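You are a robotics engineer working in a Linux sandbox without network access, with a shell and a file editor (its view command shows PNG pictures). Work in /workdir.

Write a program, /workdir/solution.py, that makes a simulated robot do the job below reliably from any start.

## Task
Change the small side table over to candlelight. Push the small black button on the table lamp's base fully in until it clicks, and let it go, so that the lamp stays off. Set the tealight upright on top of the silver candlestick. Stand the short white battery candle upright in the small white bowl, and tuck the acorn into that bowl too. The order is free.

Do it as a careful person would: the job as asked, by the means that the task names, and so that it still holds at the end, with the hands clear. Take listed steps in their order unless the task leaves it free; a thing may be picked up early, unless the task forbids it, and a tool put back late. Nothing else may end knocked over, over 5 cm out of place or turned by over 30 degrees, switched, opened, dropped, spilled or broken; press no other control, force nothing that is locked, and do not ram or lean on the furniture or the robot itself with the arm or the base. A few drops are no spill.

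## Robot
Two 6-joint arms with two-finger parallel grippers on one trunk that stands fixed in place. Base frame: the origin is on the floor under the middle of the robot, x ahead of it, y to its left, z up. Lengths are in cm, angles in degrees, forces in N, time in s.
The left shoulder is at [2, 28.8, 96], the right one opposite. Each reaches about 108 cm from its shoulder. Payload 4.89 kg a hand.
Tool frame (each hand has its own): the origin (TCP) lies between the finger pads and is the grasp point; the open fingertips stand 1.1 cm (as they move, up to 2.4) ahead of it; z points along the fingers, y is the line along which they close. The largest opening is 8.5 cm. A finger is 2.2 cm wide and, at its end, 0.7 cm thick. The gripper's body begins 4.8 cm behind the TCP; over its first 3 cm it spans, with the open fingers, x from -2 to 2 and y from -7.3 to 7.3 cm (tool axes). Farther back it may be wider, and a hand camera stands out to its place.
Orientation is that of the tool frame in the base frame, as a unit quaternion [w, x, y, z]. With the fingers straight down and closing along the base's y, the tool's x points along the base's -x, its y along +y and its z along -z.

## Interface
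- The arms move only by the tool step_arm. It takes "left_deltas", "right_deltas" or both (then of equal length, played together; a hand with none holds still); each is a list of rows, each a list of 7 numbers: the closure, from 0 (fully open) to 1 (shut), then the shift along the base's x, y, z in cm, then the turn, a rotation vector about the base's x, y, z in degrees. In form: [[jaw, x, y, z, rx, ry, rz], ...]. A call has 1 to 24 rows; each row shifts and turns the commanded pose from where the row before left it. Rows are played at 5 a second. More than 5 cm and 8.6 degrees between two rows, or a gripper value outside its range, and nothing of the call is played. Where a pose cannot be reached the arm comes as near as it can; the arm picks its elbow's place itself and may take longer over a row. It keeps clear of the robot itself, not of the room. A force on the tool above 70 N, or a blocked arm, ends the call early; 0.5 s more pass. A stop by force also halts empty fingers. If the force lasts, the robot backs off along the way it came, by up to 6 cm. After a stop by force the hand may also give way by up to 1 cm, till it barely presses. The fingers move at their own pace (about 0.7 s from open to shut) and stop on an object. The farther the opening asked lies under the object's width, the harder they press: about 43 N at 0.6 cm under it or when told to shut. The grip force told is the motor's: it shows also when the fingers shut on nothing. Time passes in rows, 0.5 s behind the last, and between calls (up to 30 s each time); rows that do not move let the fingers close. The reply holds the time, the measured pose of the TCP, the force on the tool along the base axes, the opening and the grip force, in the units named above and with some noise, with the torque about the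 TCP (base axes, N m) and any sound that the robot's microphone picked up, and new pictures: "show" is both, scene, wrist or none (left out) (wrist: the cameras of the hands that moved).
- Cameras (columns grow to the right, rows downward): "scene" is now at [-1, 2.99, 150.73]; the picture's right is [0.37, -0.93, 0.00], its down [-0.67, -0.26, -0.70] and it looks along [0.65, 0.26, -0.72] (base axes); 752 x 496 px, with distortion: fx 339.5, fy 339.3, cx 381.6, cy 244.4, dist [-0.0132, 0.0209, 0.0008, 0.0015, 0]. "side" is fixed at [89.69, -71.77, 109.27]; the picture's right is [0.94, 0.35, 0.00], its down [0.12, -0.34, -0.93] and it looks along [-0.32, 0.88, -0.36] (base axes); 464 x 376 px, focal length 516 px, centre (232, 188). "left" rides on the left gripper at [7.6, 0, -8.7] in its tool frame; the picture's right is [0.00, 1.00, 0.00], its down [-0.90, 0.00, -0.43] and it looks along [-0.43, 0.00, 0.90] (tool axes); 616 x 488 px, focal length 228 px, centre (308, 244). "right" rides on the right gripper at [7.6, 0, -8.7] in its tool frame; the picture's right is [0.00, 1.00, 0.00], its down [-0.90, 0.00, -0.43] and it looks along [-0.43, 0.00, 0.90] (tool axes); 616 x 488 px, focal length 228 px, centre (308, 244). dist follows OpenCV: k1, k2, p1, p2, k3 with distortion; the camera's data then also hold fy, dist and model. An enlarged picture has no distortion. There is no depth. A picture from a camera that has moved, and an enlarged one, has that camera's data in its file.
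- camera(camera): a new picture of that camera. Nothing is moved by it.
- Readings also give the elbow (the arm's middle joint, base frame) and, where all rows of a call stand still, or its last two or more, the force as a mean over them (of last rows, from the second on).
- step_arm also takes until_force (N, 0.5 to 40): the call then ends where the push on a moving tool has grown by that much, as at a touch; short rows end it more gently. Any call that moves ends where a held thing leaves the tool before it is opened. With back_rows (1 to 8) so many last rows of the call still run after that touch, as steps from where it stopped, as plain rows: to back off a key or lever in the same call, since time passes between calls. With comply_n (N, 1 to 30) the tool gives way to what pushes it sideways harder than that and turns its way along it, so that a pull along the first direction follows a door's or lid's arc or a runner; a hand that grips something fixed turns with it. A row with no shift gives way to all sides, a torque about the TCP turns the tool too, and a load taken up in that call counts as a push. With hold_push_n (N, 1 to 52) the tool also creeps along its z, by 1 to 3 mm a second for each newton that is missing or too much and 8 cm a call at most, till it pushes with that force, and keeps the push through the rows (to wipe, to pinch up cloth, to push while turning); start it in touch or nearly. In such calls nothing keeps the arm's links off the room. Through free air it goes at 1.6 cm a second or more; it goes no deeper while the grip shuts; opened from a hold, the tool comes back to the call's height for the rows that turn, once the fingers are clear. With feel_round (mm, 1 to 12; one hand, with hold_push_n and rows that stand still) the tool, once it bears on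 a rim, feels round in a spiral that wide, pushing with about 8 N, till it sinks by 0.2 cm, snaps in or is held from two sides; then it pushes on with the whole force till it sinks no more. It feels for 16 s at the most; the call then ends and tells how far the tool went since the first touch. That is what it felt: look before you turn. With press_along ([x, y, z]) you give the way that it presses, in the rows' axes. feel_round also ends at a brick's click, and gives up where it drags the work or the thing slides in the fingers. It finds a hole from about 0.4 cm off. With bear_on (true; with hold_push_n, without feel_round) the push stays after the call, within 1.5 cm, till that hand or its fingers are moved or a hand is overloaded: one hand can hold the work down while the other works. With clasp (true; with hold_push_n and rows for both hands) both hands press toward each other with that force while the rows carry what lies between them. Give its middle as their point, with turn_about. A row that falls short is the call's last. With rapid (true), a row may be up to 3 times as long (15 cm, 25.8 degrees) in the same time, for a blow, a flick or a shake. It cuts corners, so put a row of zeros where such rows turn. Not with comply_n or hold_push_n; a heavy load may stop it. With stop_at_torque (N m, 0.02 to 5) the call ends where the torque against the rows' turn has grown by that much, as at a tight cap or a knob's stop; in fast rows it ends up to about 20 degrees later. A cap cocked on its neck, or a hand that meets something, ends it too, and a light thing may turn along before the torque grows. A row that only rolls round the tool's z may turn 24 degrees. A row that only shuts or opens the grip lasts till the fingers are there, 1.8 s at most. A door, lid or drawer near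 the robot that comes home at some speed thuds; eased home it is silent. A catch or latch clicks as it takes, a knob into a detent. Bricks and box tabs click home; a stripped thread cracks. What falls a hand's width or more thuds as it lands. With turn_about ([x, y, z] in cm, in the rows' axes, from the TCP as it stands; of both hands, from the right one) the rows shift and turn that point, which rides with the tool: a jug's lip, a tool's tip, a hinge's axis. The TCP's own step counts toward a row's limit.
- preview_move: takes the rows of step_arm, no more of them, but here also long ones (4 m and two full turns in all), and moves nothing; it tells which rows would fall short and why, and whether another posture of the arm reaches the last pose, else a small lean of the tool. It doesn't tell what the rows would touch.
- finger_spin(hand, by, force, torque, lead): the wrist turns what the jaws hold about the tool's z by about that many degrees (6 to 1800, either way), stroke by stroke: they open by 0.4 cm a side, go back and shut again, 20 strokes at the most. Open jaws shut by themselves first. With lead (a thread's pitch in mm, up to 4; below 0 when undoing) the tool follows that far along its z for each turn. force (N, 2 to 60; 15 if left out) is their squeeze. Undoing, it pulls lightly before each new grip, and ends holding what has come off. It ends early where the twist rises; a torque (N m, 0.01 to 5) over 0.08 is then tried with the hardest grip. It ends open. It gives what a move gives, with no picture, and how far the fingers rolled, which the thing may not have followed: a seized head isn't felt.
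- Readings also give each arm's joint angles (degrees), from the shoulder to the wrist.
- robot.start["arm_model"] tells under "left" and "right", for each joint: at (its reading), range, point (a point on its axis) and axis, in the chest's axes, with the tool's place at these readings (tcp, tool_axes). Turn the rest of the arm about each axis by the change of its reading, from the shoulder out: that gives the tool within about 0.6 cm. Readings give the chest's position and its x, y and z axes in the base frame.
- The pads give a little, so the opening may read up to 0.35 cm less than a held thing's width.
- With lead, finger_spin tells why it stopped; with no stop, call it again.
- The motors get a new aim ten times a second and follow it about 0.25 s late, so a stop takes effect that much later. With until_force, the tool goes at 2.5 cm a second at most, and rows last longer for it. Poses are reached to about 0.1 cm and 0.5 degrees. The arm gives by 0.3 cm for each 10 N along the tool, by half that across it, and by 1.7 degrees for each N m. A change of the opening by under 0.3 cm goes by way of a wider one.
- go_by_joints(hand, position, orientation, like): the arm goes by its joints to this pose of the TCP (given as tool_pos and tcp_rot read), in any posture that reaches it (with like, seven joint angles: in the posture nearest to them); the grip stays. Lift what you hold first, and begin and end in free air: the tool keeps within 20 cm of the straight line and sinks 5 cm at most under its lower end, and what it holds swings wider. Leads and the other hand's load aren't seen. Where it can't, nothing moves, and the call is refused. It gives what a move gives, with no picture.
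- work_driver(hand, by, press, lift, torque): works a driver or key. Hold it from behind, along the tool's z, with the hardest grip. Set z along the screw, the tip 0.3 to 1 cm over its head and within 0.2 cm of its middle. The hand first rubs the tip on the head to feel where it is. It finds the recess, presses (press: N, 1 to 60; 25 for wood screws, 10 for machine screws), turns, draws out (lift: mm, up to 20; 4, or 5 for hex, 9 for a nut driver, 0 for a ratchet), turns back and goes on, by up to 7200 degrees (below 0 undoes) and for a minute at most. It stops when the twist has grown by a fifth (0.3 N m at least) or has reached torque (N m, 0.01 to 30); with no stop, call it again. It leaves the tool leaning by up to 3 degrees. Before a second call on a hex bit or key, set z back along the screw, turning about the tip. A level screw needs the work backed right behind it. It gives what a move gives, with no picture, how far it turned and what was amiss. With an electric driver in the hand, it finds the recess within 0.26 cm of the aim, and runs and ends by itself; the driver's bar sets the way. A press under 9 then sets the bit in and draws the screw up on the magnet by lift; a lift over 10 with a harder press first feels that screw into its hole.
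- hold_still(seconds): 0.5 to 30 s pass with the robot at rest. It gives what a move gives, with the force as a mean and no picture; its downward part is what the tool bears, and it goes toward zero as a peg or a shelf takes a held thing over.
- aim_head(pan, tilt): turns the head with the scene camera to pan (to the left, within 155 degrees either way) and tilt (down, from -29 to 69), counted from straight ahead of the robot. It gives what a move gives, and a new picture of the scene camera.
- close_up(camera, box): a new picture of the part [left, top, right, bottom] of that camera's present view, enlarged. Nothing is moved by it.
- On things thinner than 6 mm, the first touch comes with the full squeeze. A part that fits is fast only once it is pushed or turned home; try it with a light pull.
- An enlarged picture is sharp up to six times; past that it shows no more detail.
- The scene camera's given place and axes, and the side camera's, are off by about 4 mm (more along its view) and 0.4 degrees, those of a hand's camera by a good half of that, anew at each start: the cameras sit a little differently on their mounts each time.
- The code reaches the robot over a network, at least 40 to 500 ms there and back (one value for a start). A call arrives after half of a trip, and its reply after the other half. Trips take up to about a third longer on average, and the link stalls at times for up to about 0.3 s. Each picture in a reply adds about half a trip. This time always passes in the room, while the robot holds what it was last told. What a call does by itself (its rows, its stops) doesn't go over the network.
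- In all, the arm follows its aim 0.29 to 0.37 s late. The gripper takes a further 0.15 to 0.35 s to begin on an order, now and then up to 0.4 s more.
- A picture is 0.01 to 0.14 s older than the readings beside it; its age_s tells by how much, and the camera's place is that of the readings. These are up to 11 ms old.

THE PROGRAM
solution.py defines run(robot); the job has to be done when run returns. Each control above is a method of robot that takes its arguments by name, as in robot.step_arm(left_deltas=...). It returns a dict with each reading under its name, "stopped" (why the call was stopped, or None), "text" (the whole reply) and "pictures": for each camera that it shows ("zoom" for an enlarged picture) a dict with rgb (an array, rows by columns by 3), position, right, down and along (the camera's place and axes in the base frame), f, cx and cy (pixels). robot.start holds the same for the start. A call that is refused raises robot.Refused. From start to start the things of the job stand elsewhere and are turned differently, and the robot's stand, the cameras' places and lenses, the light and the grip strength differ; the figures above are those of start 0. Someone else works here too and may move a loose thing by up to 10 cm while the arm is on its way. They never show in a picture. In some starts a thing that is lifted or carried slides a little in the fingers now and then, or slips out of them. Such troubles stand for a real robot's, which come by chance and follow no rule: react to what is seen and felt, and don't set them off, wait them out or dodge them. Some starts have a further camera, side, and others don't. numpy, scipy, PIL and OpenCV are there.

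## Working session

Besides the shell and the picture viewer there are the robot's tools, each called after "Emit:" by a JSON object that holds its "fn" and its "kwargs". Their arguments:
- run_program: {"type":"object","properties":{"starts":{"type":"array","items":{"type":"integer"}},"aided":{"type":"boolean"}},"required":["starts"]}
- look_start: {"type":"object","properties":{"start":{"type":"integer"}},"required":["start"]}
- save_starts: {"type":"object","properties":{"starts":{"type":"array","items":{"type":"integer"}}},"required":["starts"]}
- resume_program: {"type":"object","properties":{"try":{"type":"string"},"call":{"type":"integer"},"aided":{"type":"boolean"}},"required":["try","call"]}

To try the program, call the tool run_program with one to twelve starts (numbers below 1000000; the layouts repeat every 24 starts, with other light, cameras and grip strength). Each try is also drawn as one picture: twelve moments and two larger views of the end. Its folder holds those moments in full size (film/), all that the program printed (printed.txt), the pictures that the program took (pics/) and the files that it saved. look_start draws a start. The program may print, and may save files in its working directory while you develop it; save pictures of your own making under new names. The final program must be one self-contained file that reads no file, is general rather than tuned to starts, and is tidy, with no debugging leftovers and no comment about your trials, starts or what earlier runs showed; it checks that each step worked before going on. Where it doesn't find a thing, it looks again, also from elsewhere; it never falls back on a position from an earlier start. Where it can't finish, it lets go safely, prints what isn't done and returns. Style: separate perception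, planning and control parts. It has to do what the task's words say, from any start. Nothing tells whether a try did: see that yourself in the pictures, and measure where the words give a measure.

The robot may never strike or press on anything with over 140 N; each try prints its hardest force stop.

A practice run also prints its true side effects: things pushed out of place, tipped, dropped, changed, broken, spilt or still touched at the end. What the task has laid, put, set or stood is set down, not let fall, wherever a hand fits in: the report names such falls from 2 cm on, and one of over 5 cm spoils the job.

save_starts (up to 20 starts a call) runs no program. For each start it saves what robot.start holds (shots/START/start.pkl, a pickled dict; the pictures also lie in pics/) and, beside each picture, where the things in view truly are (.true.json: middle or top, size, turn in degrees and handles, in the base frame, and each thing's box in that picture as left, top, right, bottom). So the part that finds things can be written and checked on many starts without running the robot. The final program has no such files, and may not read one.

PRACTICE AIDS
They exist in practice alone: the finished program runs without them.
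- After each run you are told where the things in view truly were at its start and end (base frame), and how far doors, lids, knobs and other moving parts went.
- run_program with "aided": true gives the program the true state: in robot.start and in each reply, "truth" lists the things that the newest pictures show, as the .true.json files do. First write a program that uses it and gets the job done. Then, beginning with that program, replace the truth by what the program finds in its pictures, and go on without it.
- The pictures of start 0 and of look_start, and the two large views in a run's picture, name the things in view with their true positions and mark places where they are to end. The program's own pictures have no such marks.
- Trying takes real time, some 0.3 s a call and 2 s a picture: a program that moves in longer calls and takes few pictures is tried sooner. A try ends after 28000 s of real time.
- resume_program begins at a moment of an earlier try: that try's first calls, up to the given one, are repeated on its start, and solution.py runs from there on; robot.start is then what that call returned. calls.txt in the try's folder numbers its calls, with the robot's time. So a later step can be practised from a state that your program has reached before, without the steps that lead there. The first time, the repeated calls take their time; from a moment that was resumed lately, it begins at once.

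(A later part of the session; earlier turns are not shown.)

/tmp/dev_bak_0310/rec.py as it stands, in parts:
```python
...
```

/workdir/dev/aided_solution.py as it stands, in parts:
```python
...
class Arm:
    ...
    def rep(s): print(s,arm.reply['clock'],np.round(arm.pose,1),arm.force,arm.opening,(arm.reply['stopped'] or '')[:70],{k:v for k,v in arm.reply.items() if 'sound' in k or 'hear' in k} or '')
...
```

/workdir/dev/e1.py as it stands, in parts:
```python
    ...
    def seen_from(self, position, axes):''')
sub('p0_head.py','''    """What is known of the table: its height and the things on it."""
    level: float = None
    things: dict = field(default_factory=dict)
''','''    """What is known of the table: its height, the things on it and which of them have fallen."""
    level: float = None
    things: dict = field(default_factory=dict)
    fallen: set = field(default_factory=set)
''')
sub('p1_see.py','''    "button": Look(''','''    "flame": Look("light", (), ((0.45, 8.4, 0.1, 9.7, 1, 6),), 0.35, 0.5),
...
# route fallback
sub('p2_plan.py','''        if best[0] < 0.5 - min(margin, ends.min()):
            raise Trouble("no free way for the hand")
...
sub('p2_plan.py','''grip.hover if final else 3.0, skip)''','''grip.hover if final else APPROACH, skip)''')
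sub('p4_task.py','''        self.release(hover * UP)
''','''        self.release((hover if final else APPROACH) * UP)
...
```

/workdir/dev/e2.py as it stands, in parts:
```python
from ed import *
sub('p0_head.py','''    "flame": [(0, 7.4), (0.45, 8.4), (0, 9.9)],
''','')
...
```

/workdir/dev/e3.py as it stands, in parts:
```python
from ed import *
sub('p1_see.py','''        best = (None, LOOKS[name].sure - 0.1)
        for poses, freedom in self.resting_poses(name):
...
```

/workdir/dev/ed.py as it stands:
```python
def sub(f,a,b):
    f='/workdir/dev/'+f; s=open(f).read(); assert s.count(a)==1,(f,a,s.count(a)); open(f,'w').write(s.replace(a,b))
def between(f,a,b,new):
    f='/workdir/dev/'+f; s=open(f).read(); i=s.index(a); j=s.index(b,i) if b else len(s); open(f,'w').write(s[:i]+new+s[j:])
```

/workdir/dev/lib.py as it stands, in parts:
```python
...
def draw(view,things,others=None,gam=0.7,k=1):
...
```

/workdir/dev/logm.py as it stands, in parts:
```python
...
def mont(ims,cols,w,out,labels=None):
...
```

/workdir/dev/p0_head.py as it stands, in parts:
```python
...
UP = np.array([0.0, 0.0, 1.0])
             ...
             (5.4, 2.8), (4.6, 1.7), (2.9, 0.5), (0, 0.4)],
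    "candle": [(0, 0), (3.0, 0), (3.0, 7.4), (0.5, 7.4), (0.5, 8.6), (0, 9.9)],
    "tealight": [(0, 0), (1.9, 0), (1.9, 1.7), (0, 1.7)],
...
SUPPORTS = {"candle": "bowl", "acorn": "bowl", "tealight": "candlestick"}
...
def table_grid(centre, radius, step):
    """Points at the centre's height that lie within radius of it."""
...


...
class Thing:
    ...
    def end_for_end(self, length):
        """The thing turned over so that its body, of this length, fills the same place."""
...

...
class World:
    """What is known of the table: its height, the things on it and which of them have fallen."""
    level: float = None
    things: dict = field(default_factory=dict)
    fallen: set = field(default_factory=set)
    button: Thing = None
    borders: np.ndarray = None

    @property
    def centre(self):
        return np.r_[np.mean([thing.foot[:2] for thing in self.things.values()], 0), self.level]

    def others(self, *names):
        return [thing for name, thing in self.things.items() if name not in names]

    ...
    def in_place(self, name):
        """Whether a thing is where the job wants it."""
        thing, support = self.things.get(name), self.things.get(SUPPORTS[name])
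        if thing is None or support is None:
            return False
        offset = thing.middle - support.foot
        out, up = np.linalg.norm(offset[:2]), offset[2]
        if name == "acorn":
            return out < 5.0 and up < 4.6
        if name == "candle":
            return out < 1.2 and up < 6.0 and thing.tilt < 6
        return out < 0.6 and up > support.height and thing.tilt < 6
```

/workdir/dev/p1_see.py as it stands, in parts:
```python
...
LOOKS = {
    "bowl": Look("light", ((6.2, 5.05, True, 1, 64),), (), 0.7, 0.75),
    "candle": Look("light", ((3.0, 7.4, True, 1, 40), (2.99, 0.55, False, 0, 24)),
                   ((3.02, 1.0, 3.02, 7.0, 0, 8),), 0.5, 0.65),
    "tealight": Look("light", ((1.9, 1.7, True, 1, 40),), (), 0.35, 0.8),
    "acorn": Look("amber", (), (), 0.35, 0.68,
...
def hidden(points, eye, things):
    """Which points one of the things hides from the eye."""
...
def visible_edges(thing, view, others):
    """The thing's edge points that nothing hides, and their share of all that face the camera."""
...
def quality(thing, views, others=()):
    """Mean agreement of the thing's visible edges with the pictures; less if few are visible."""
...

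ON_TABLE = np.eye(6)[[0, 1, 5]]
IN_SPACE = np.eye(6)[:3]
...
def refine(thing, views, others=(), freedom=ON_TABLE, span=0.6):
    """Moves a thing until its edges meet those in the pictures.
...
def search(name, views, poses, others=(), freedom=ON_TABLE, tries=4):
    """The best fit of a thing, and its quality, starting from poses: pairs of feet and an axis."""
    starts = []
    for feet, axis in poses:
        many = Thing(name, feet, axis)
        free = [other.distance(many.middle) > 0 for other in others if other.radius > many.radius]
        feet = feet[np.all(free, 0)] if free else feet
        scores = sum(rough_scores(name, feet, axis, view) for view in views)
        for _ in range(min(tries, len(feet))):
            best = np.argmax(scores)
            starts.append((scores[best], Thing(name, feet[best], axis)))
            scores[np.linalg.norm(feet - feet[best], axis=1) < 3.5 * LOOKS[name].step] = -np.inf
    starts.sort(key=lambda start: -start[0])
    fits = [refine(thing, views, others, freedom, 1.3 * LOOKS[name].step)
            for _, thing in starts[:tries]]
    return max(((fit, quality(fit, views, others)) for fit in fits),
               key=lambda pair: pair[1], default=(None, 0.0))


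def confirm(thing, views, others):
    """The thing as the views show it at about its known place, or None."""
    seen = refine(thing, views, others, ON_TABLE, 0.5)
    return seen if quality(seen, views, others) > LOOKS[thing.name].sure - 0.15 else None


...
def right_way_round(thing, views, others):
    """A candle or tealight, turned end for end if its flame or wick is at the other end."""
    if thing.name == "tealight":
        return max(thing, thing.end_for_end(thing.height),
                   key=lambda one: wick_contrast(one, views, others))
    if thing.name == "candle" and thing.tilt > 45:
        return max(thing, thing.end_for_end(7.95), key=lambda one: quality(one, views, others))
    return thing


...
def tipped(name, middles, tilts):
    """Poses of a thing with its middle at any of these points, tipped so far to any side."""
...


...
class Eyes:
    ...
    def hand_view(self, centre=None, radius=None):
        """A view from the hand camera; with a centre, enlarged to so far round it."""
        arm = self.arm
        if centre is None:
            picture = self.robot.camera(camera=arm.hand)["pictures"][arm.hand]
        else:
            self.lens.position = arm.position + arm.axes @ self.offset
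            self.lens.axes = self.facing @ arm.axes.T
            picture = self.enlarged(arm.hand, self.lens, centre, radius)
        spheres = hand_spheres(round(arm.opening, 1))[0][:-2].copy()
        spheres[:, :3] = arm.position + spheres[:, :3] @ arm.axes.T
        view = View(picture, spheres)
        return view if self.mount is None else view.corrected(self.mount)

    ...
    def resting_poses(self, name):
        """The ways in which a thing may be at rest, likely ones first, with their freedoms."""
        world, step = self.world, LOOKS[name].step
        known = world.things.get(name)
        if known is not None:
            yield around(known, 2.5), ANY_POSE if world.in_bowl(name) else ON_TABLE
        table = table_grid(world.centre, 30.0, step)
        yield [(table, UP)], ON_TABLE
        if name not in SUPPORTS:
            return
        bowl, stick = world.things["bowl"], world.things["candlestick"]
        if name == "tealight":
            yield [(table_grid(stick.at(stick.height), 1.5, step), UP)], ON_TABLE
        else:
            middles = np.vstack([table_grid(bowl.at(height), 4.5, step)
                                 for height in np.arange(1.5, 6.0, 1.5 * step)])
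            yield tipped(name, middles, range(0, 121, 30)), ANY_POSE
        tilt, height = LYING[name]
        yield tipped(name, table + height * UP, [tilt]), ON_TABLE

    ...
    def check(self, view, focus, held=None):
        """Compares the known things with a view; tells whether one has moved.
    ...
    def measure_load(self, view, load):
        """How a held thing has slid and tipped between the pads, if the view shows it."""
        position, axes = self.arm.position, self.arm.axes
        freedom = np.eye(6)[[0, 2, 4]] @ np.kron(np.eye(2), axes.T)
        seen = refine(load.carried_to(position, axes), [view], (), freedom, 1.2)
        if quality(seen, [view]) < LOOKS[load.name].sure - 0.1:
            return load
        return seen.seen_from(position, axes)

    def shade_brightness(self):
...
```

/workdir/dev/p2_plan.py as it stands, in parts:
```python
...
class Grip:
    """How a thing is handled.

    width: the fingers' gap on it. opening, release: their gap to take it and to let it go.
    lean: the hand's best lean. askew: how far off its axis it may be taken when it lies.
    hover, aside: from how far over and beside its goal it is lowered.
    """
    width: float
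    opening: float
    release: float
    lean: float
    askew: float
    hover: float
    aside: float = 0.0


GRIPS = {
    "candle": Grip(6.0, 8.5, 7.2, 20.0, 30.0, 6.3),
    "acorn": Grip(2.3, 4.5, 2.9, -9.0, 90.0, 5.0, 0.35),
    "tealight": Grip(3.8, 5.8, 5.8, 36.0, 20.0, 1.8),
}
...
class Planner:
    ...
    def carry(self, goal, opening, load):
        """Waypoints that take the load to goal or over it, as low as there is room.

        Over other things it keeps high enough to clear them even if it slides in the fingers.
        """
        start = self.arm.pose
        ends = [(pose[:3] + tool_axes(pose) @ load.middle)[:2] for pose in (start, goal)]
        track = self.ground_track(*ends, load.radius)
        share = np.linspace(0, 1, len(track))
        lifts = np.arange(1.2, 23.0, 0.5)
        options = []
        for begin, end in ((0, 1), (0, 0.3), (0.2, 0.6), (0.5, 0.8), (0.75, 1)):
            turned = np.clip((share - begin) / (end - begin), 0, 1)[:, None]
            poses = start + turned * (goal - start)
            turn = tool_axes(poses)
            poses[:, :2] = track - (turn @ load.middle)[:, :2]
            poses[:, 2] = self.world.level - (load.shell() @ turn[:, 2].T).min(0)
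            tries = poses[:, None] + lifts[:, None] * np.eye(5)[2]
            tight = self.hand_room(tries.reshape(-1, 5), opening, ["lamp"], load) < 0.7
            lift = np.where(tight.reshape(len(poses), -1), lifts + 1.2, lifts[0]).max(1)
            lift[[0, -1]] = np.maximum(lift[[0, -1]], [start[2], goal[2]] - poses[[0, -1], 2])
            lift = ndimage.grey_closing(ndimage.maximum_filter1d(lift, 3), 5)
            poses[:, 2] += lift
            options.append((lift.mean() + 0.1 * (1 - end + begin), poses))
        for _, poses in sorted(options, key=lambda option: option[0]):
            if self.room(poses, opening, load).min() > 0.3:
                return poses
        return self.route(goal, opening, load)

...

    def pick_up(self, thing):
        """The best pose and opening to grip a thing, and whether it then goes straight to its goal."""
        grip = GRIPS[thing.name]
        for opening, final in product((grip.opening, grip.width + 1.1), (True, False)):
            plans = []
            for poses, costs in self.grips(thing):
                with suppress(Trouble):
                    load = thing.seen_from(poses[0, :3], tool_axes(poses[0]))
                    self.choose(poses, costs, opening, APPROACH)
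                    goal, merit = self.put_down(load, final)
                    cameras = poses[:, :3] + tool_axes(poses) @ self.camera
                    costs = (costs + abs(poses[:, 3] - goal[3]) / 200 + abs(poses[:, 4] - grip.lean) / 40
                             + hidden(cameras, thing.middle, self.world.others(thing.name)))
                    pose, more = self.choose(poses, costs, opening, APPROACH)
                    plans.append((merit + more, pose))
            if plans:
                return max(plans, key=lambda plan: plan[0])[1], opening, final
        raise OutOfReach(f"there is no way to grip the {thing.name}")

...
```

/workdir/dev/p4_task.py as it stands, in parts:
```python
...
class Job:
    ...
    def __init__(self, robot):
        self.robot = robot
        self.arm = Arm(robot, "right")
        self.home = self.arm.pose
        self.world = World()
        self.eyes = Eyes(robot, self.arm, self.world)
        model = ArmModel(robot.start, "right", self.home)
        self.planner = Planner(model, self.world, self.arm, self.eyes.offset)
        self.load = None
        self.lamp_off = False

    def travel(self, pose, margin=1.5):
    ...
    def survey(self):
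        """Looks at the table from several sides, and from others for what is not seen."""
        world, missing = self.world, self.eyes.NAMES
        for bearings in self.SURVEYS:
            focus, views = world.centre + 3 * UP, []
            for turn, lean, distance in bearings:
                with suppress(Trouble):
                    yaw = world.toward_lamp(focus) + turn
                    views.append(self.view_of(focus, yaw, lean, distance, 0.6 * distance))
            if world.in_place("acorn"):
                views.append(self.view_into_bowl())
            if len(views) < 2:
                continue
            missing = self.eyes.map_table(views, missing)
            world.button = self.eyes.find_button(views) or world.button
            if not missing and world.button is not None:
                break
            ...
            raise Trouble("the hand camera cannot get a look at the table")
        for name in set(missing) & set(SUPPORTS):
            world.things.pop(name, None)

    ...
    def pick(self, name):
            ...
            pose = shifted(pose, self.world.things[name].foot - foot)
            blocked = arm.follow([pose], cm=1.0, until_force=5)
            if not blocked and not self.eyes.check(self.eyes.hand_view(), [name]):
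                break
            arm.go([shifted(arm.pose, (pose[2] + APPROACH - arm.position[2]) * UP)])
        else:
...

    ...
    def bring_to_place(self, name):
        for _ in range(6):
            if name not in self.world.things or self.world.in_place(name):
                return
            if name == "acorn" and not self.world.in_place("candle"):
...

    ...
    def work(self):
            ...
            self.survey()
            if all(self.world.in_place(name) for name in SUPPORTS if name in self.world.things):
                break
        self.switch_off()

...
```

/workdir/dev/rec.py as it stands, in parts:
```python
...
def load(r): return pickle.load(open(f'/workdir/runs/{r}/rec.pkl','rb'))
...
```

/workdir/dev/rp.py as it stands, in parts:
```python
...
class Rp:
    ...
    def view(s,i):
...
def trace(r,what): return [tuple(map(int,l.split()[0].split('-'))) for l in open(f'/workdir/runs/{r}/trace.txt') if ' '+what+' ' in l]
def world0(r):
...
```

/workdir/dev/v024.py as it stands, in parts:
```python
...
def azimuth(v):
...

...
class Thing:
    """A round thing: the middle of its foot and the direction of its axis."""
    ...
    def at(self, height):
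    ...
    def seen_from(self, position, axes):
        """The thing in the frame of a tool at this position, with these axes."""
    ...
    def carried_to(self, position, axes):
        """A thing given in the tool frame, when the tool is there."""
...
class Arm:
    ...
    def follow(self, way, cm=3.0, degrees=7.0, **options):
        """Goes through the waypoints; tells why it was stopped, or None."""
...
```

View /workdir/pics/a.png

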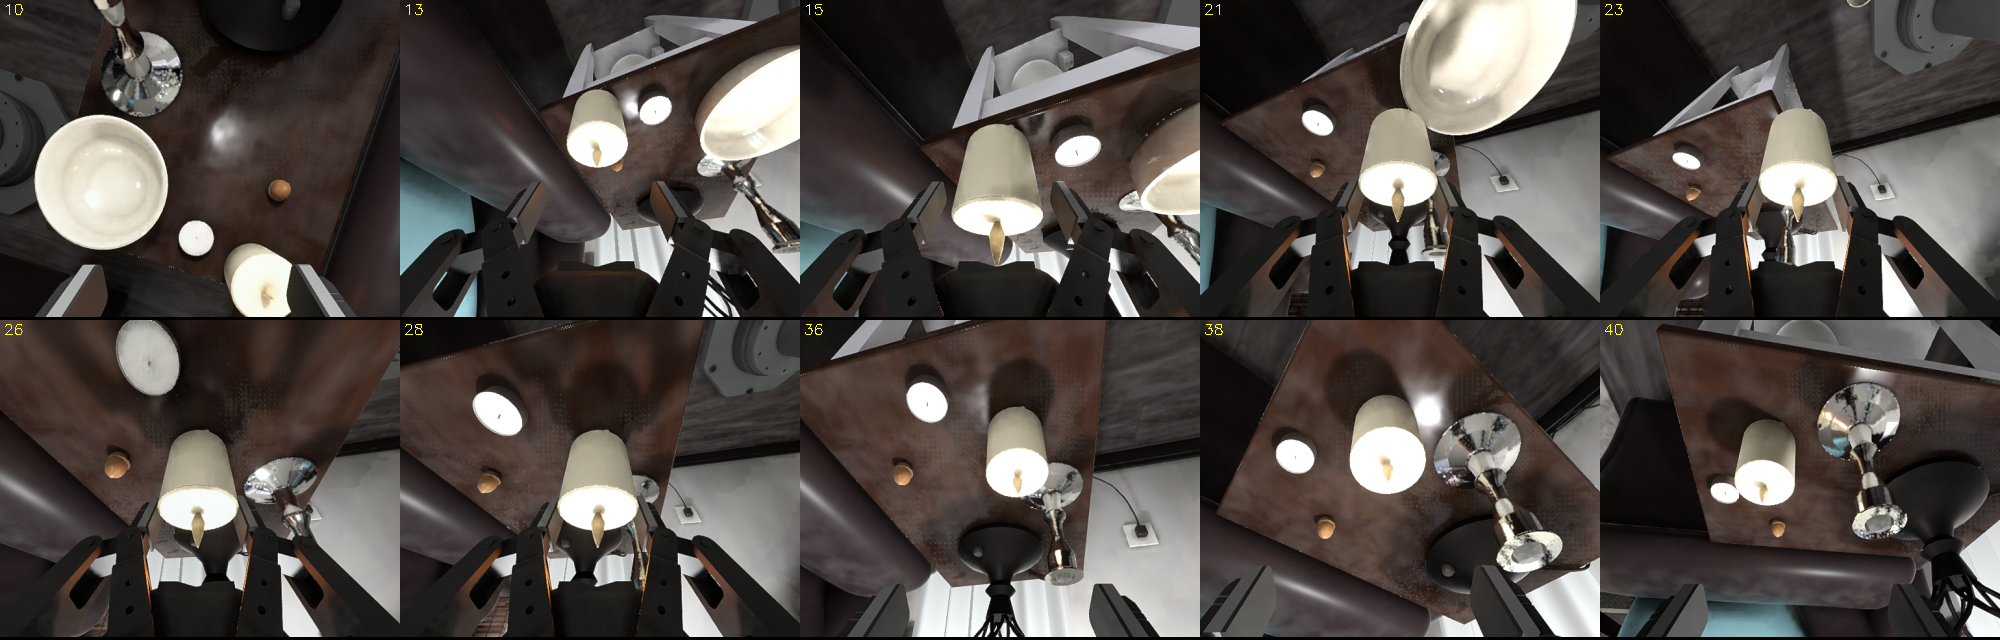

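```bash
cd /workdir/dev; cat > sl.py <<'E'
from rp import *
import os
for p in sorted(glob.glob('/workdir/runs/0'+sys.argv[1]+'*')):
    r=os.path.basename(p); S,L=_load(r) if False else __import__('rec').load(r); tr=open(p+'/trace.txt').read().splitlines()
    out=[]; 
    picks=[(l.split()[2].strip("[]'"),*map(int,l.split()[0].split('-'))) for l in tr if ' pick [' in l and 'Trouble' not in l and 'OutOf' not in l]
    lows=trace(r,'lower')
    for n,a,b in picks[:4]:
        z0=L[b-1][2]['right_tool_pos'][2]
        lo=[x for x in lows if x[0]>=b]
        if not lo: continue
        z1=L[lo[0][1]-1][2]['right_tool_pos'][2]
        mv=[L[i][2] for i in range(b,lo[0][0]) if L[i][0]=='step_arm']
        F=max(np.linalg.norm(m['right_ft_force']) for m in mv)
        out.append(f"{n[:4]} {z1-z0-dict(candle=.4,acorn=1.35,tealight=14)[n]:+.1f} F{F:.0f} op{L[b-1][2]['right_opening']:.2f}>{mv[-1]['right_opening']:.2f} g{mv[-1]['right_grasp_force']:.0f}")
    print(r[4:],' | '.join(out))
E
python3 sl.py '2[46]'; python3 sl.py 13;  grep -h slide /workdir/runs/009*/printed.txt | head -40 | paste - - - ; python3 rec.py 026_start61 0 500 | grep -B6 -A3 "held thing" | cut -c1-160
```

```text
start44 cand +0.0 F2 op5.99>5.99 g26 | acor +0.2 F1 op2.37>2.37 g25 | teal -0.0 F2 op3.78>3.78 g26
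start45 cand +0.1 F2 op5.94>5.94 g20 | acor +0.2 F1 op2.36>2.36 g21 | teal -0.0 F1 op3.80>3.80 g21
start46 cand +0.0 F2 op6.02>6.02 g27 | acor +0.3 F1 op2.31>2.31 g28 | teal -0.0 F1 op3.79>3.79 g28
start47 cand +0.0 F2 op5.96>5.96 g34 | acor +0.1 F1 op2.33>2.33 g35 | teal +0.4 F1 op3.77>3.77 g35
start48 cand +0.0 F2 op6.02>6.02 g21 | acor +0.3 F1 op2.32>2.32 g22 | teal +0.0 F1 op3.79>3.79 g22
start49 cand +0.1 F1 op6.01>6.01 g37 | acor +0.2 F1 op2.31>2.31 g37 | teal -0.0 F1 op3.74>3.74 g37
start50 cand +0.0 F2 op6.00>6.00 g43 | acor +0.3 F1 op2.33>2.33 g43 | teal -0.0 F1 op3.79>3.79 g42
start51 cand -0.0 F2 op6.01>6.01 g39 | acor +0.2 F1 op2.29>2.29 g39 | teal -0.0 F1 op3.76>3.76 g38
start52 cand +0.0 F1 op6.01>6.01 g30 | acor +0.1 F1 op2.33>2.33 g29 | teal +0.0 F1 op3.75>3.75 g30
start53 cand +0.1 F1 op6.02>5.97 g26 | acor +0.2 F1 op2.32>2.32 g27 | teal +0.5 F1 op3.76>3.76 g27
start54 cand +0.0 F2 op6.01>6.01 g21 | acor +0.5 F1 op2.36>2.36 g21 | teal -0.0 F1 op3.76>3.76 g21
start55 cand +0.3 F2 op6.01>5.90 g33 | acor +0.1 F1 op2.32>2.28 g34 | teal +0.0 F1 op3.80>3.80 g35
start56 cand -0.0 F1 op5.90>5.90 g22 | acor +0.0 F1 op2.32>2.32 g22 | teal -0.0 F1 op3.78>3.78 g22
start57 cand -0.0 F1 op5.99>5.99 g33 | acor +0.3 F1 op2.34>2.34 g34 | teal +0.0 F1 op3.77>3.77 g34
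start58 cand -0.0 F1 op6.01>6.01 g40 | acor +0.2 F1 op2.34>2.34 g40 | teal +0.0 F1 op3.76>3.76 g40
start59 cand +0.1 F2 op5.98>5.98 g24 | acor +0.1 F1 op2.30>2.29 g24 | teal +0.5 F1 op3.81>3.76 g24
start60 cand +0.0 F2 op6.00>6.00 g28 | acor +0.3 F1 op2.35>2.34 g28 | teal -0.0 F0 op3.80>3.76 g28
start61 cand +1.5 F19 op6.00>5.93 g23 | cand -0.3 F1 op5.96>5.96 g24 | cand -0.3 F2 op5.96>5.96 g24 | cand -0.1 F2 op6.02>5.93 g22
start62 cand -0.0 F1 op6.01>6.01 g36 | acor +0.0 F1 op2.28>2.28 g35 | teal +0.0 F1 op3.80>3.80 g36
start63 cand -0.0 F1 op6.00>6.00 g43 | acor +0.1 F1 op2.34>2.34 g43 | teal -0.0 F1 op3.78>3.78 g43
start64 cand -0.0 F2 op5.99>5.99 g24 | acor +0.1 F1 op2.37>2.37 g24 | teal +0.0 F1 op3.80>3.74 g24
start65 cand +0.1 F2 op5.99>5.97 g22 | acor +0.2 F1 op2.33>2.33 g23 | teal +0.0 F1 op3.79>3.79 g23
start41 cand +0.0 F2 op6.02>6.02 g28 | acor +0.3 F1 op2.32>2.32 g28 | teal +0.0 F1 op3.74>3.74 g27
start42 cand +0.0 F2 op6.00>6.00 g33 | acor +0.6 F1 op2.31>2.31 g34 | teal +0.0 F1 op3.81>3.81 g33
start43 cand +0.1 F1 op6.00>6.00 g21 | acor +0.7 F1 op2.31>2.31 g21 | teal +0.5 F1 op3.83>3.75 g21
   slide [-0.01 -0.02 -0.3 ] 0	   slide [ 0.03 -0.02 -0.04] 6	   slide [ 0.08 -0.09 -0.53] 1
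   slide [-0.02  0.04 -0.22] 0	   slide [-0.14  0.12 -0.  ] 10	   slide [ 0.06 -0.02 -0.95] 1
272 650.2 10  [62.6 -1.6 83.9 87.6 20.1] 8.51 [-0.1  0.  -0.1]  
274 657.1 5  [68.7  4.2 73.9 70.1 19.9] 8.51 [ 1.1 -0.3  0.7]  
275 659.1 4  [68.6  4.2 73.9 70.1 19.9] 8.51 [0.  0.6 0.2]  
277 663.7 7 5 [68.3  4.1 67.  70.1 20.2] 8.51 [ 0.  -0.9  0.1]  
279 665.9 1  [68.5  4.1 67.  69.7 19.9] 8.51 [ 0.6 -0.5  0.1]  
280 668.4 4  [68.5  4.1 67.  69.7 20. ] 5.96 [0.3 0.1 0.3]  
281 673.4 24  [59.1 -1.2 73.9 58.9 19.7] 0.0 [ 0.  -0.7 -1. ]  stopped in row 19 (right hand): the held thing left the tool; the commanded pose is now th
282 676.2 4  [59.1 -1.2 74.  59.1 19.8] 7.19 [ 0.4 -0.6  0.8]  
283 677.4 1  [59.2 -1.2 75.  59.1 19.8] 7.19 [-0.1 -0.1 -0.1]  
284 679.5 4  [58.8 -2.6 84.2 68.2 29.8] 7.19 [ 0.8 -0.1  0.2]  
```

```bash
cd /workdir/dev; cat > t13.py <<'E'
from rp import *
R,job=world0('026_start61')
v0=R.view(15); c=job.world.things['candle']; rep=R.L[18][2]
def tool(rep):
    w,x,y,z=rep['right_tcp_rot']; return np.array(rep['right_tool_pos']),Rotation.from_quat([x,y,z,w]).as_matrix()
load=c.seen_from(*tool(rep)); load.foot[1]=0
for i in (21,23,26,28):
    v=R.view(i); held=load.carried_to(v.tcp,v.tool); fr=np.eye(6)[[0,2,4]]@np.kron(np.eye(2),v.tool.T)
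    for d in (0,1,2,3):
        s=refine(Thing('candle',held.foot-d*held.axis,held.axis),[v],(),fr,1.2)
        print(i,d,(s.at(6)-held.at(6)).round(2),round(s.tilt,1),round(quality(s,[v]),2))
E
python3 t13.py; grep -v " lower" ../runs/025_start14/trace.txt | sed -n 32,75p | cut -c1-150; grep -v " lower" ../runs/025_start2/trace.txt | sed -n 11,28p | cut -c1-150
```

```text
21 0 [-0.3 -0.9  1.1] 14.6 0.2
21 1 [-0.  -0.1 -2.2] 0.8 0.89
21 2 [-0.  -0.1 -2.2] 0.8 0.9
21 3 [-0.  -0.1 -2.2] 0.8 0.9
23 0 [-0.3 -0.8  0.6] 2.9 0.2
23 1 [-0.  -0.1 -2.2] 0.5 0.88
23 2 [-0.  -0.1 -2.2] 0.4 0.88
23 3 [-0.  -0.1 -2.2] 0.4 0.89
26 0 [-0.  -0.  -1.9] 0.3 0.95
26 1 [-0.  -0.  -1.9] 0.3 0.95
26 2 [ 0.  -0.  -1.9] 0.3 0.95
26 3 [ 0.  -0.  -1.9] 0.2 0.95
28 0 [-0.  -0.1 -1.8] 0.2 0.91
28 1 [-0.  -0.1 -1.8] 0.2 0.92
28 2 [-0.  -0.1 -1.8] 0.2 0.92
28 3 [-0.  -0.1 -1.8] 0.2 0.92
94-95 check_placed ['tealight'] -> None cpu 0.3
104-104 map_table  -> ['candle'] cpu 42.4
112-112 map_table  -> [] cpu 44.2
95-112 survey [] -> None cpu 91.7
112-112 pick_up [] -> (array([64.84, -2.83, 65.17, 70.67, 10.  ]), 8.5, False) cpu 1.1
115-115 check [['candle']] -> False cpu 0.1
117-117 pick_up [] -> (array([64.84, -2.83, 65.17, 70.67, 10.  ]), 8.5, False) cpu 0.9
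120-120 check [['candle']] -> False cpu 0.1
122-122 pick_up [] -> (array([64.87, -3.06, 65.17, 89.01,  0.  ]), 8.5, False) cpu 0.6
125-125 check [['candle']] -> False cpu 0.2
127-127 pick_up [] -> (array([65.09, -3.09, 65.17, 66.94,  0.  ]), 7.1, False) cpu 1.0
130-130 check [['candle']] -> False cpu 0.1
132-132 check [['candle']] -> False cpu 0.1
112-134 pick ['candle'] -> False cpu 5.2
137-137 check [[]] -> False cpu 0.0
134-143 put [False] -> None cpu 0.9
143-143 pick_up [] -> (array([82.82, -6.86, 64.04, 60.13, 45.  ]), 8.5, True) cpu 2.4
146-146 check [['candle']] -> True cpu 0.1
146-146 pick_up [] -> (array([82.91, -6.53, 64.04, 52.31, 45.  ]), 8.5, True) cpu 1.8
149-149 check [['candle']] -> False cpu 0.1
151-151 check [['candle']] -> True cpu 0.1
152-152 pick_up [] -> (array([83.08, -6.51, 64.04, 43.42, 45.  ]), 8.5, True) cpu 2.0
155-155 check [['candle']] -> True cpu 0.1
155-155 pick_up [] -> (array([82.92, -6.58, 64.04, 52.77, 45.  ]), 8.5, True) cpu 1.9
158-158 check [['candle']] -> False cpu 0.1
160-160 check [['candle']] -> True cpu 0.1
161-161 pick_up [] -> (array([83.07, -6.48, 64.04, 44.1 , 45.  ]), 8.5, True) cpu 1.8
164-164 check [['candle']] -> True cpu 0.1
143-164 pick ['candle'] -> Trouble('the hand did not get round the candle') cpu 12.5
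164-164 let_go [] -> None cpu 0.0
172-172 map_table  -> [] cpu 30.8
164-172 survey [] -> None cpu 34.7
172-172 pick_up [] -> (array([82.86, -6.58, 64.04, 52.61, 45.  ]), 8.5, True) cpu 2.4
175-175 check [['candle']] -> False cpu 0.2
177-177 check [['candle']] -> True cpu 0.1
178-178 pick_up [] -> (array([83.09, -6.62, 64.04, 36.33, 45.  ]), 8.5, True) cpu 2.2
181-181 check [['candle']] -> True cpu 0.7
181-181 pick_up [] -> (array([82.92, -6.6 , 64.04, 49.54, 45.  ]), 8.5, True) cpu 2.3
184-184 check [['candle']] -> False cpu 0.1
186-186 check [['candle']] -> True cpu 0.4
187-187 pick_up [] -> (array([83.13, -6.56, 64.04, 38.96, 45.  ]), 8.5, True) cpu 2.2
190-190 check [['candle']] -> True cpu 0.4
190-190 pick_up [] -> (array([82.94, -6.55, 64.04, 52.88, 45.  ]), 8.5, True) cpu 2.1
193-193 check [['candle']] -> False cpu 0.2
26-28 let_go [] -> None cpu 0.0
37-37 map_table  -> [] cpu 82.6
28-37 survey [] -> None cpu 84.6
37-37 pick_up [] -> (array([80.66,  6.66, 64.08, -5.62, 36.  ]), 8.5, False) cpu 1.6
41-41 check [['candle']] -> False cpu 0.1
43-43 check [['candle']] -> True cpu 0.1
44-44 pick_up [] -> (array([76.3 ,  6.33, 64.08, 24.08, 36.  ]), 8.5, False) cpu 1.5
47-47 check [['candle']] -> False cpu 0.2
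49-49 check [['candle']] -> True cpu 0.1
50-50 pick_up [] -> (array([80.86,  6.82, 64.08, -8.32, 36.  ]), 8.5, False) cpu 1.8
53-53 check [['candle']] -> False cpu 0.1
55-55 check [['candle']] -> Trouble('the candle is not to be seen where it was') cpu 0.3
37-55 pick ['candle'] -> Trouble('the candle is not to be seen where it was') cpu 7.8
55-55 let_go [] -> None cpu 0.0
63-63 map_table  -> [] cpu 30.2
55-63 survey [] -> None cpu 33.2
63-63 pick_up [] -> (array([80.69,  6.65, 64.08, -5.51, 36.  ]), 8.5, False) cpu 1.3
67-67 check [['candle']] -> False cpu 0.1
```

```bash
cd /workdir/dev; cat > t14.py <<'E'
from rp import *
ims=[];lab=[]
for r,pics,mid,az in (('025_start14',(145,148,150,176),[83.5,-5.7,64.0],None),('025_start2',(40,42,54,52),[79.6,6.6,64.0],None)):
    R,job=world0(r)
    a=max(x for x in trace(r,'survey') if x[0]<pics[0]) if r.endswith('2') else (164,172)
    vs=[R.view(i) for i in R.pics(*a)]
    t,q=search('candle',vs,tipped('candle',np.array([mid]),[90])); t=right_way_round(t,vs,[]); print(t.middle,azimuth(t.axis),q,job.world.level)
    for i in pics:
        v=R.view(i); s=refine(t,[v],[],ON_TABLE,.5); print(i,round(quality(t,[v]),2),round(quality(s,[v]),2),s.middle,round(azimuth(s.axis)),visible_edges(t,v,[])[3])
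        ims.append(draw(v,[t],k=1.5)); lab.append(str(i))
mont(ims,4,480,'/workdir/pics/a.png',lab)
E
python3 t14.py
```

```text
[83.5 -5.7 64. ] -127.32790979181493 0.8567486476351137 61.186754251089795
145 0.88 0.89 [83.6 -5.7 64. ] -128 1.0
148 0.88 0.86 [83.6 -5.7 64. ] -127 1.0
150 0.76 0.69 [83.9 -5.8 64. ] -138 1.0
176 0.76 0.64 [84.  -5.8 64. ] -142 1.0
[79.7  6.6 64. ] 4.298862898352044 0.8179419700499366 61.076231990350614
40 0.77 0.86 [79.5  6.6 64. ] 4 0.6666666666666666
42 0.62 0.72 [79.2  6.6 64. ] 5 0.6792452830188679
54 0.69 0.56 [77.5  6.5 64. ] 5 0.6792452830188679
52 0.82 0.75 [79.8  6.7 64. ] 4 0.6666666666666666
```

View /workdir/pics/a.png

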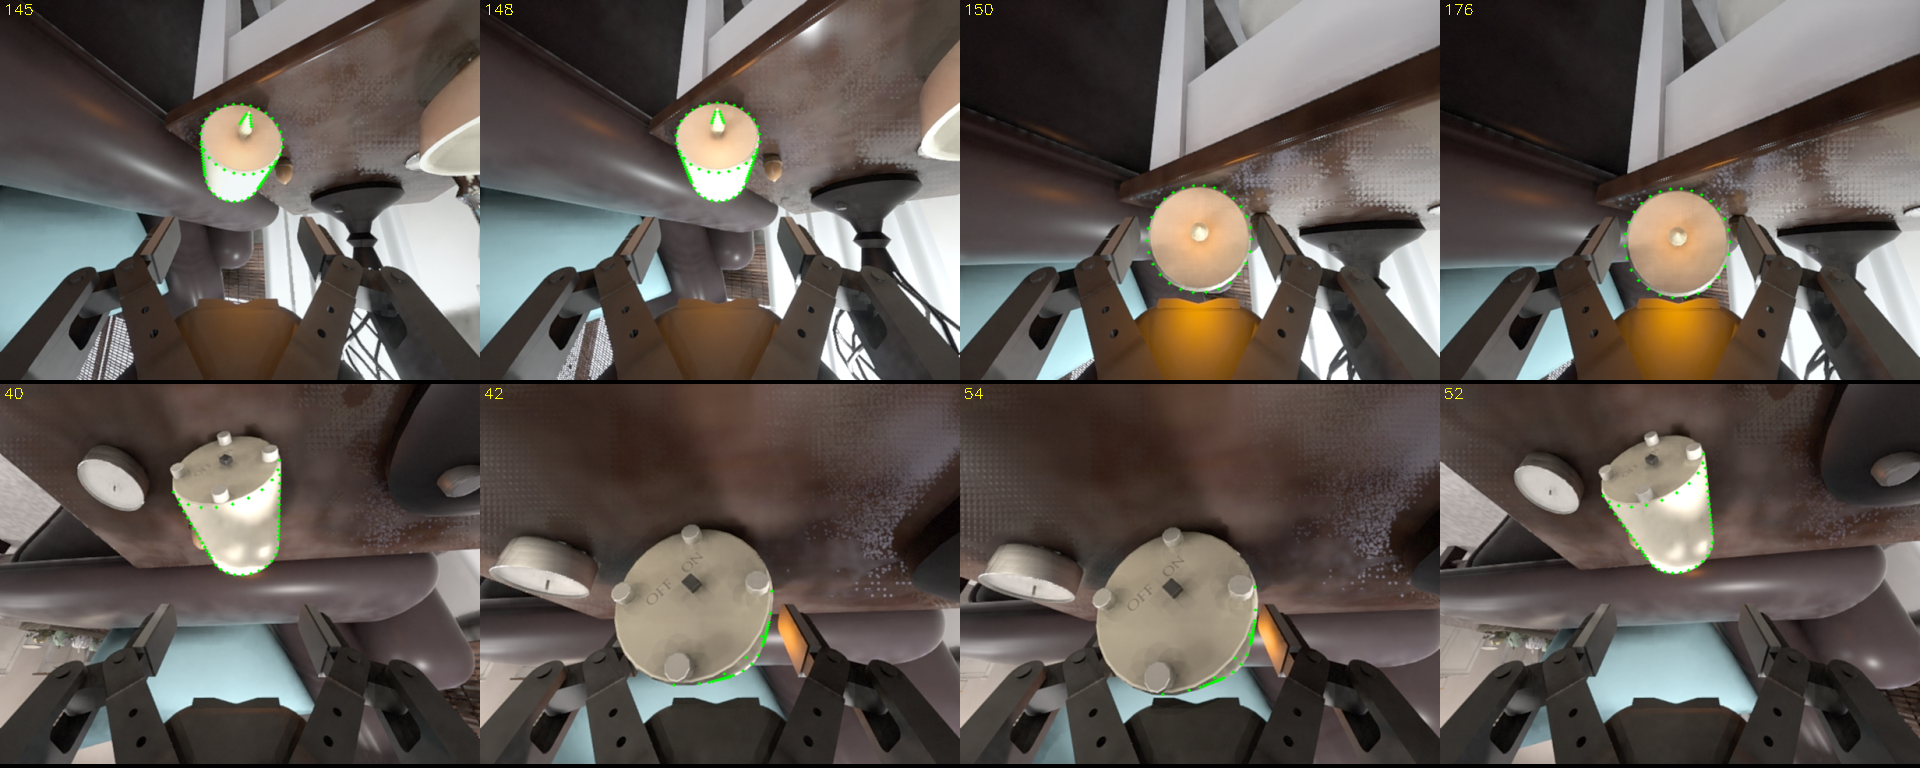

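```bash
cd /workdir/dev; cat > e4.py <<'E'
from ed import *
sub('p0_head.py','''"candle": [(0, 0), (3.0, 0), (3.0, 7.4), (0.5, 7.4), (0.5, 8.6), (0, 9.9)],''',
'''"candle": [(0, 0.55), (2.8, 0.55), (2.8, 0), (3.0, 0), (3.0, 7.4), (0.5, 7.4), (0.5, 8.6),
               (0, 9.9)],''')
sub('p0_head.py','''    """What is known of the table: its height, the things on it and which of them have fallen."""
    level: float = None
    things: dict = field(default_factory=dict)
''','''    """What is known of the table: its height and the things on it.

    unseen: the things that the last survey did not show. fallen: those that have left the fingers.
    """
    level: float = None
    things: dict = field(default_factory=dict)
    unseen: set = field(default_factory=set)
''')
sub('p0_head.py','''        thing, support = self.things.get(name), self.things.get(SUPPORTS[name])
        if thing is None or support is None:
            return False
''','''        if not self.has(name, SUPPORTS[name]):
            return False
        thing, support = self.things[name], self.things[SUPPORTS[name]]
''')
sub('p0_head.py','''    def others(self, *names):''','''    def has(self, *names):
        return all(name in self.things and name not in self.unseen for name in names)

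    def others(self, *names):''')
sub('p1_see.py','''    seen = refine(thing, views, others, ON_TABLE, 0.5)
    return seen if quality(seen, views, others) > LOOKS[thing.name].sure - 0.15 else None
''','''    seen, fit = best_of([refine(thing, views, others, ON_TABLE, 0.5), thing], views, others)
    return seen if fit > LOOKS[thing.name].sure - 0.15 else None
''')
sub('p1_see.py','''    return max(((fit, quality(fit, views, others)) for fit in fits),
               key=lambda pair: pair[1], default=(None, 0.0))
''','''    return best_of(fits, views, others)
''')
sub('p1_see.py','''ON_TABLE = np.eye''','''def best_of(things, views, others=()):
    """Which of several poses of a thing suits the views best, and its quality."""
    return max(((thing, quality(thing, views, others)) for thing in things),
               key=lambda pair: pair[1], default=(None, 0.0))


ON_TABLE = np.eye''')
sub('p1_see.py','''        return max(thing, thing.end_for_end(7.95), key=lambda one: quality(one, views, others))
''','''        return best_of([thing, thing.end_for_end(7.95)], views, others)[0]
''')
sub('p1_see.py','''        seen = refine(load.carried_to(position, axes), [view], (), freedom, 1.2)
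        if quality(seen, [view]) < LOOKS[load.name].sure - 0.1:
            return load
        return seen.seen_from(position, axes)
''','''        held = load.carried_to(position, axes)
        starts = [Thing(held.name, held.foot - slide * UP, held.axis) for slide in range(4)]
        seen, fit = best_of([refine(start, [view], (), freedom, 1.2) for start in starts], [view])
        return seen.seen_from(position, axes) if fit > LOOKS[load.name].sure - 0.1 else load
''')
sub('p1_see.py','''        if name not in SUPPORTS:
            return
        bowl, stick = world.things["bowl"], world.things["candlestick"]
        if name == "tealight":
            yield [(table_grid(stick.at(stick.height), 1.5, step), UP)], ON_TABLE
        else:
            middles = np.vstack([table_grid(bowl.at(height), 4.5, step)
''','''        if name not in SUPPORTS:
            return
        support = world.things.get(SUPPORTS[name])
        if support is not None and name == "tealight":
            yield [(table_grid(support.at(support.height), 1.5, step), UP)], ON_TABLE
        elif support is not None:
            middles = np.vstack([table_grid(support.at(height), 4.5, step)
''')
# planning
sub('p2_plan.py','''    hover, aside: from how far over and beside its goal it is lowered.
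''','''    slack: how far it can slide down between the pads before it is out of them.
    hover, aside: from how far over and beside its goal it is lowered.
''')
sub('p2_plan.py','''    askew: float
    hover''','''    askew: float
    slack: float
    hover''')
sub('p2_plan.py','30.0, 6.3)','30.0, 3.2, 6.3)')
sub('p2_plan.py','90.0, 5.0, 0.35)','90.0, 2.0, 5.0, 0.35)')
sub('p2_plan.py','20.0, 1.8)','20.0, 1.4, 1.8)')
sub('p2_plan.py','''        lifts = np.arange(1.2, 23.0, 0.5)
''','''        lifts, slack = np.arange(1.2, 23.0, 0.5), GRIPS[load.name].slack
''')
sub('p2_plan.py','lifts + 1.2, lifts[0])','lifts + slack, lifts[0])')
sub('p2_plan.py','''    def pick_up(self, thing):
        """The best pose and opening to grip a thing, and whether it then goes straight to its goal."""
''','''    def pick_up(self, thing, blocked=()):
        """The best pose and opening to grip a thing, and whether it then goes straight to its goal.

        Poses like those at which the hand was blocked are avoided.
        """
''')
sub('p2_plan.py','''                    costs = (costs + abs(poses[:, 3] - goal[3]) / 200 + abs(poses[:, 4] - grip.lean) / 40
                             + hidden(cameras, thing.middle, self.world.others(thing.name)))
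''','''                    costs = (costs + abs(poses[:, 3:] - [goal[3], grip.lean]) @ [1 / 200, 1 / 40]
                             + hidden(cameras, thing.middle, self.world.others(thing.name))
                             + sum(3.0 * (abs(poses - bad) < [2, 2, 2, 25, 12]).all(1)
                                   for bad in blocked))
''')
# task
sub('p4_task.py','''        arm = self.arm
        for _ in range(5):
            foot = self.world.things[name].foot
            pose, opening, final = self.planner.pick_up(self.world.things[name])
''','''        arm = self.arm
        for _ in range(5):
            foot = self.world.things[name].foot
            pose, opening, final = self.planner.pick_up(self.world.things[name], self.blocked)
''')
sub('p4_task.py','''            blocked = arm.follow([pose], cm=1.0, until_force=5)
            if not blocked and not self.eyes.check(self.eyes.hand_view(), [name]):
                break
''','''            if arm.follow([pose], cm=1.0, until_force=5):
                self.blocked.append(pose)
            elif not self.eyes.check(self.eyes.hand_view(), [name]):
                break
''')
sub('p4_task.py','''        self.load = None
        self.lamp_off''','''        self.load = None
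        self.blocked = []
        self.lamp_off''')
sub('p4_task.py','''        for name in set(missing) & set(SUPPORTS):
''','''        world.unseen = set(missing)
        for name in world.unseen & set(SUPPORTS):
''')
sub('p4_task.py','''            if name not in self.world.things or self.world.in_place(name):
''','''            if not self.world.has(name, SUPPORTS[name]) or self.world.in_place(name):
''')
sub('p4_task.py','''            if all(self.world.in_place(name) for name in SUPPORTS if name in self.world.things):
''','''            if all(self.world.in_place(name) for name in SUPPORTS):
''')
E
python3 e4.py; cat off2.py; python3 off2.py 2>&1 | tail -30
```

```text
from lib import *
import json
def setup(i):
    s=pickle.load(open(f'/workdir/shots/{i}/start.pkl','rb')); T={}
    for f in glob.glob(f'/workdir/shots/{i}/pics/*.true.json'):
        J=json.load(open(f)); J=J if isinstance(J,list) else [x for x in J.values() if isinstance(x,list)][0]
        T.update(tru({'truth':J}))
    b=T.pop('button',None) or Thing('button',T['lamp'].foot+[2.8,-4.6,2.7])
    w=World(61.,T,b); w.mark_table()
    class A: pass
    a=A(); a.pose=np.r_[s['right_tool_pos'],0,0.]; a.joints=np.array(s['right_joint angles']); a.position=a.pose[:3]
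    pl=Planner(ArmModel(s,'right',a.pose.copy()),w,a,np.array([7.6,0,-8.7]))
    def go(way):
        L=np.linalg.norm(np.diff(np.vstack([a.pose,*way])[:,:3],axis=0),axis=1).sum()
        for p in way:
            a.pose=p; a.position=p[:3]
        return L
    return pl,w,a,go
def move(pl,w,a,go,n,op=8.5):
    t=time.time(); pose,op2,final=pl.pick_up(w.things[n]); t1=time.time()-t
    go(pl.route(shifted(pose,7*UP),op)); go([pose])
    load=w.things.pop(n).seen_from(pose[:3],tool_axes(pose)); t=time.time()
    goal,m=pl.put_down(load,final); hov=GRIPS[n].hover if final else 2
    way=pl.carry(shifted(goal,hov*UP),GRIPS[n].width,load); L=go(list(way)); go([goal])
    w.things[n]=load.carried_to(goal[:3],tool_axes(goal)); go([shifted(goal,hov*UP)])
    return f'{n[:3]}{"" if final else " STAGE"} {pose[3]:.0f},{pose[4]:.0f}->{goal[3]:.0f},{goal[4]:.0f} m{m:.1f} n{len(way)} L{L:.0f} z{max(p[2] for p in way)-goal[2]:.1f} {t1:.1f}+{time.time()-t:.1f}s'
if __name__=='__main__':
  for i in range(24):
    pl,w,a,go=setup(i); s=str(i)
    if len(w.things)<6: print(i,'incomplete'); continue
    for turn,lean,d in ((0, 30, 32), (-40, 12, 27), (-80, 25, 32), (-160, -22, 27),(-150, -10, 34), (-100, 5, 36), (-50, 35, 36), (15, 15, 30))[:8 if i<2 else 4]:
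        F=w.centre+3*UP; g=pl.viewpoint(F,w.toward_lamp(F)+turn,lean,d); go(pl.route(g,8.5,margin=2.5))
        if i<2: print(g)
    for n in SUPPORTS: s+=' | '+move(pl,w,a,go,n)+('' if w.in_place(n) else ' NOT')
    print(s,'| b',pl.button_pose()[3:])
[72.93 -6.95 84.22 87.83 30.  ]
[71.09 -2.95 81.63 47.83 17.  ]
[63.52  0.18 84.22 17.83 30.  ]
[ 75.98  -4.94  79.64 -72.17 -22.  ]
[ 76.5   -6.98  87.57 -62.17 -15.  ]
[ 70.99  -8.25  90.51 -12.17   5.  ]
[61.53 -5.82 86.   37.83 35.  ]
[ 74.55  -2.1   84.   102.83  20.  ]
Traceback (most recent call last):
  File "/workdir/dev/off2.py", line 34, in <module>
    for n in SUPPORTS: s+=' | '+move(pl,w,a,go,n)+('' if w.in_place(n) else ' NOT')
                                                         ~~~~~~~~~~^^^
  File "<string>", line 252, in in_place
  File "<string>", line 226, in has
  File "<string>", line 226, in <genexpr>
TypeError: argument of type 'Thing' is not iterable
```

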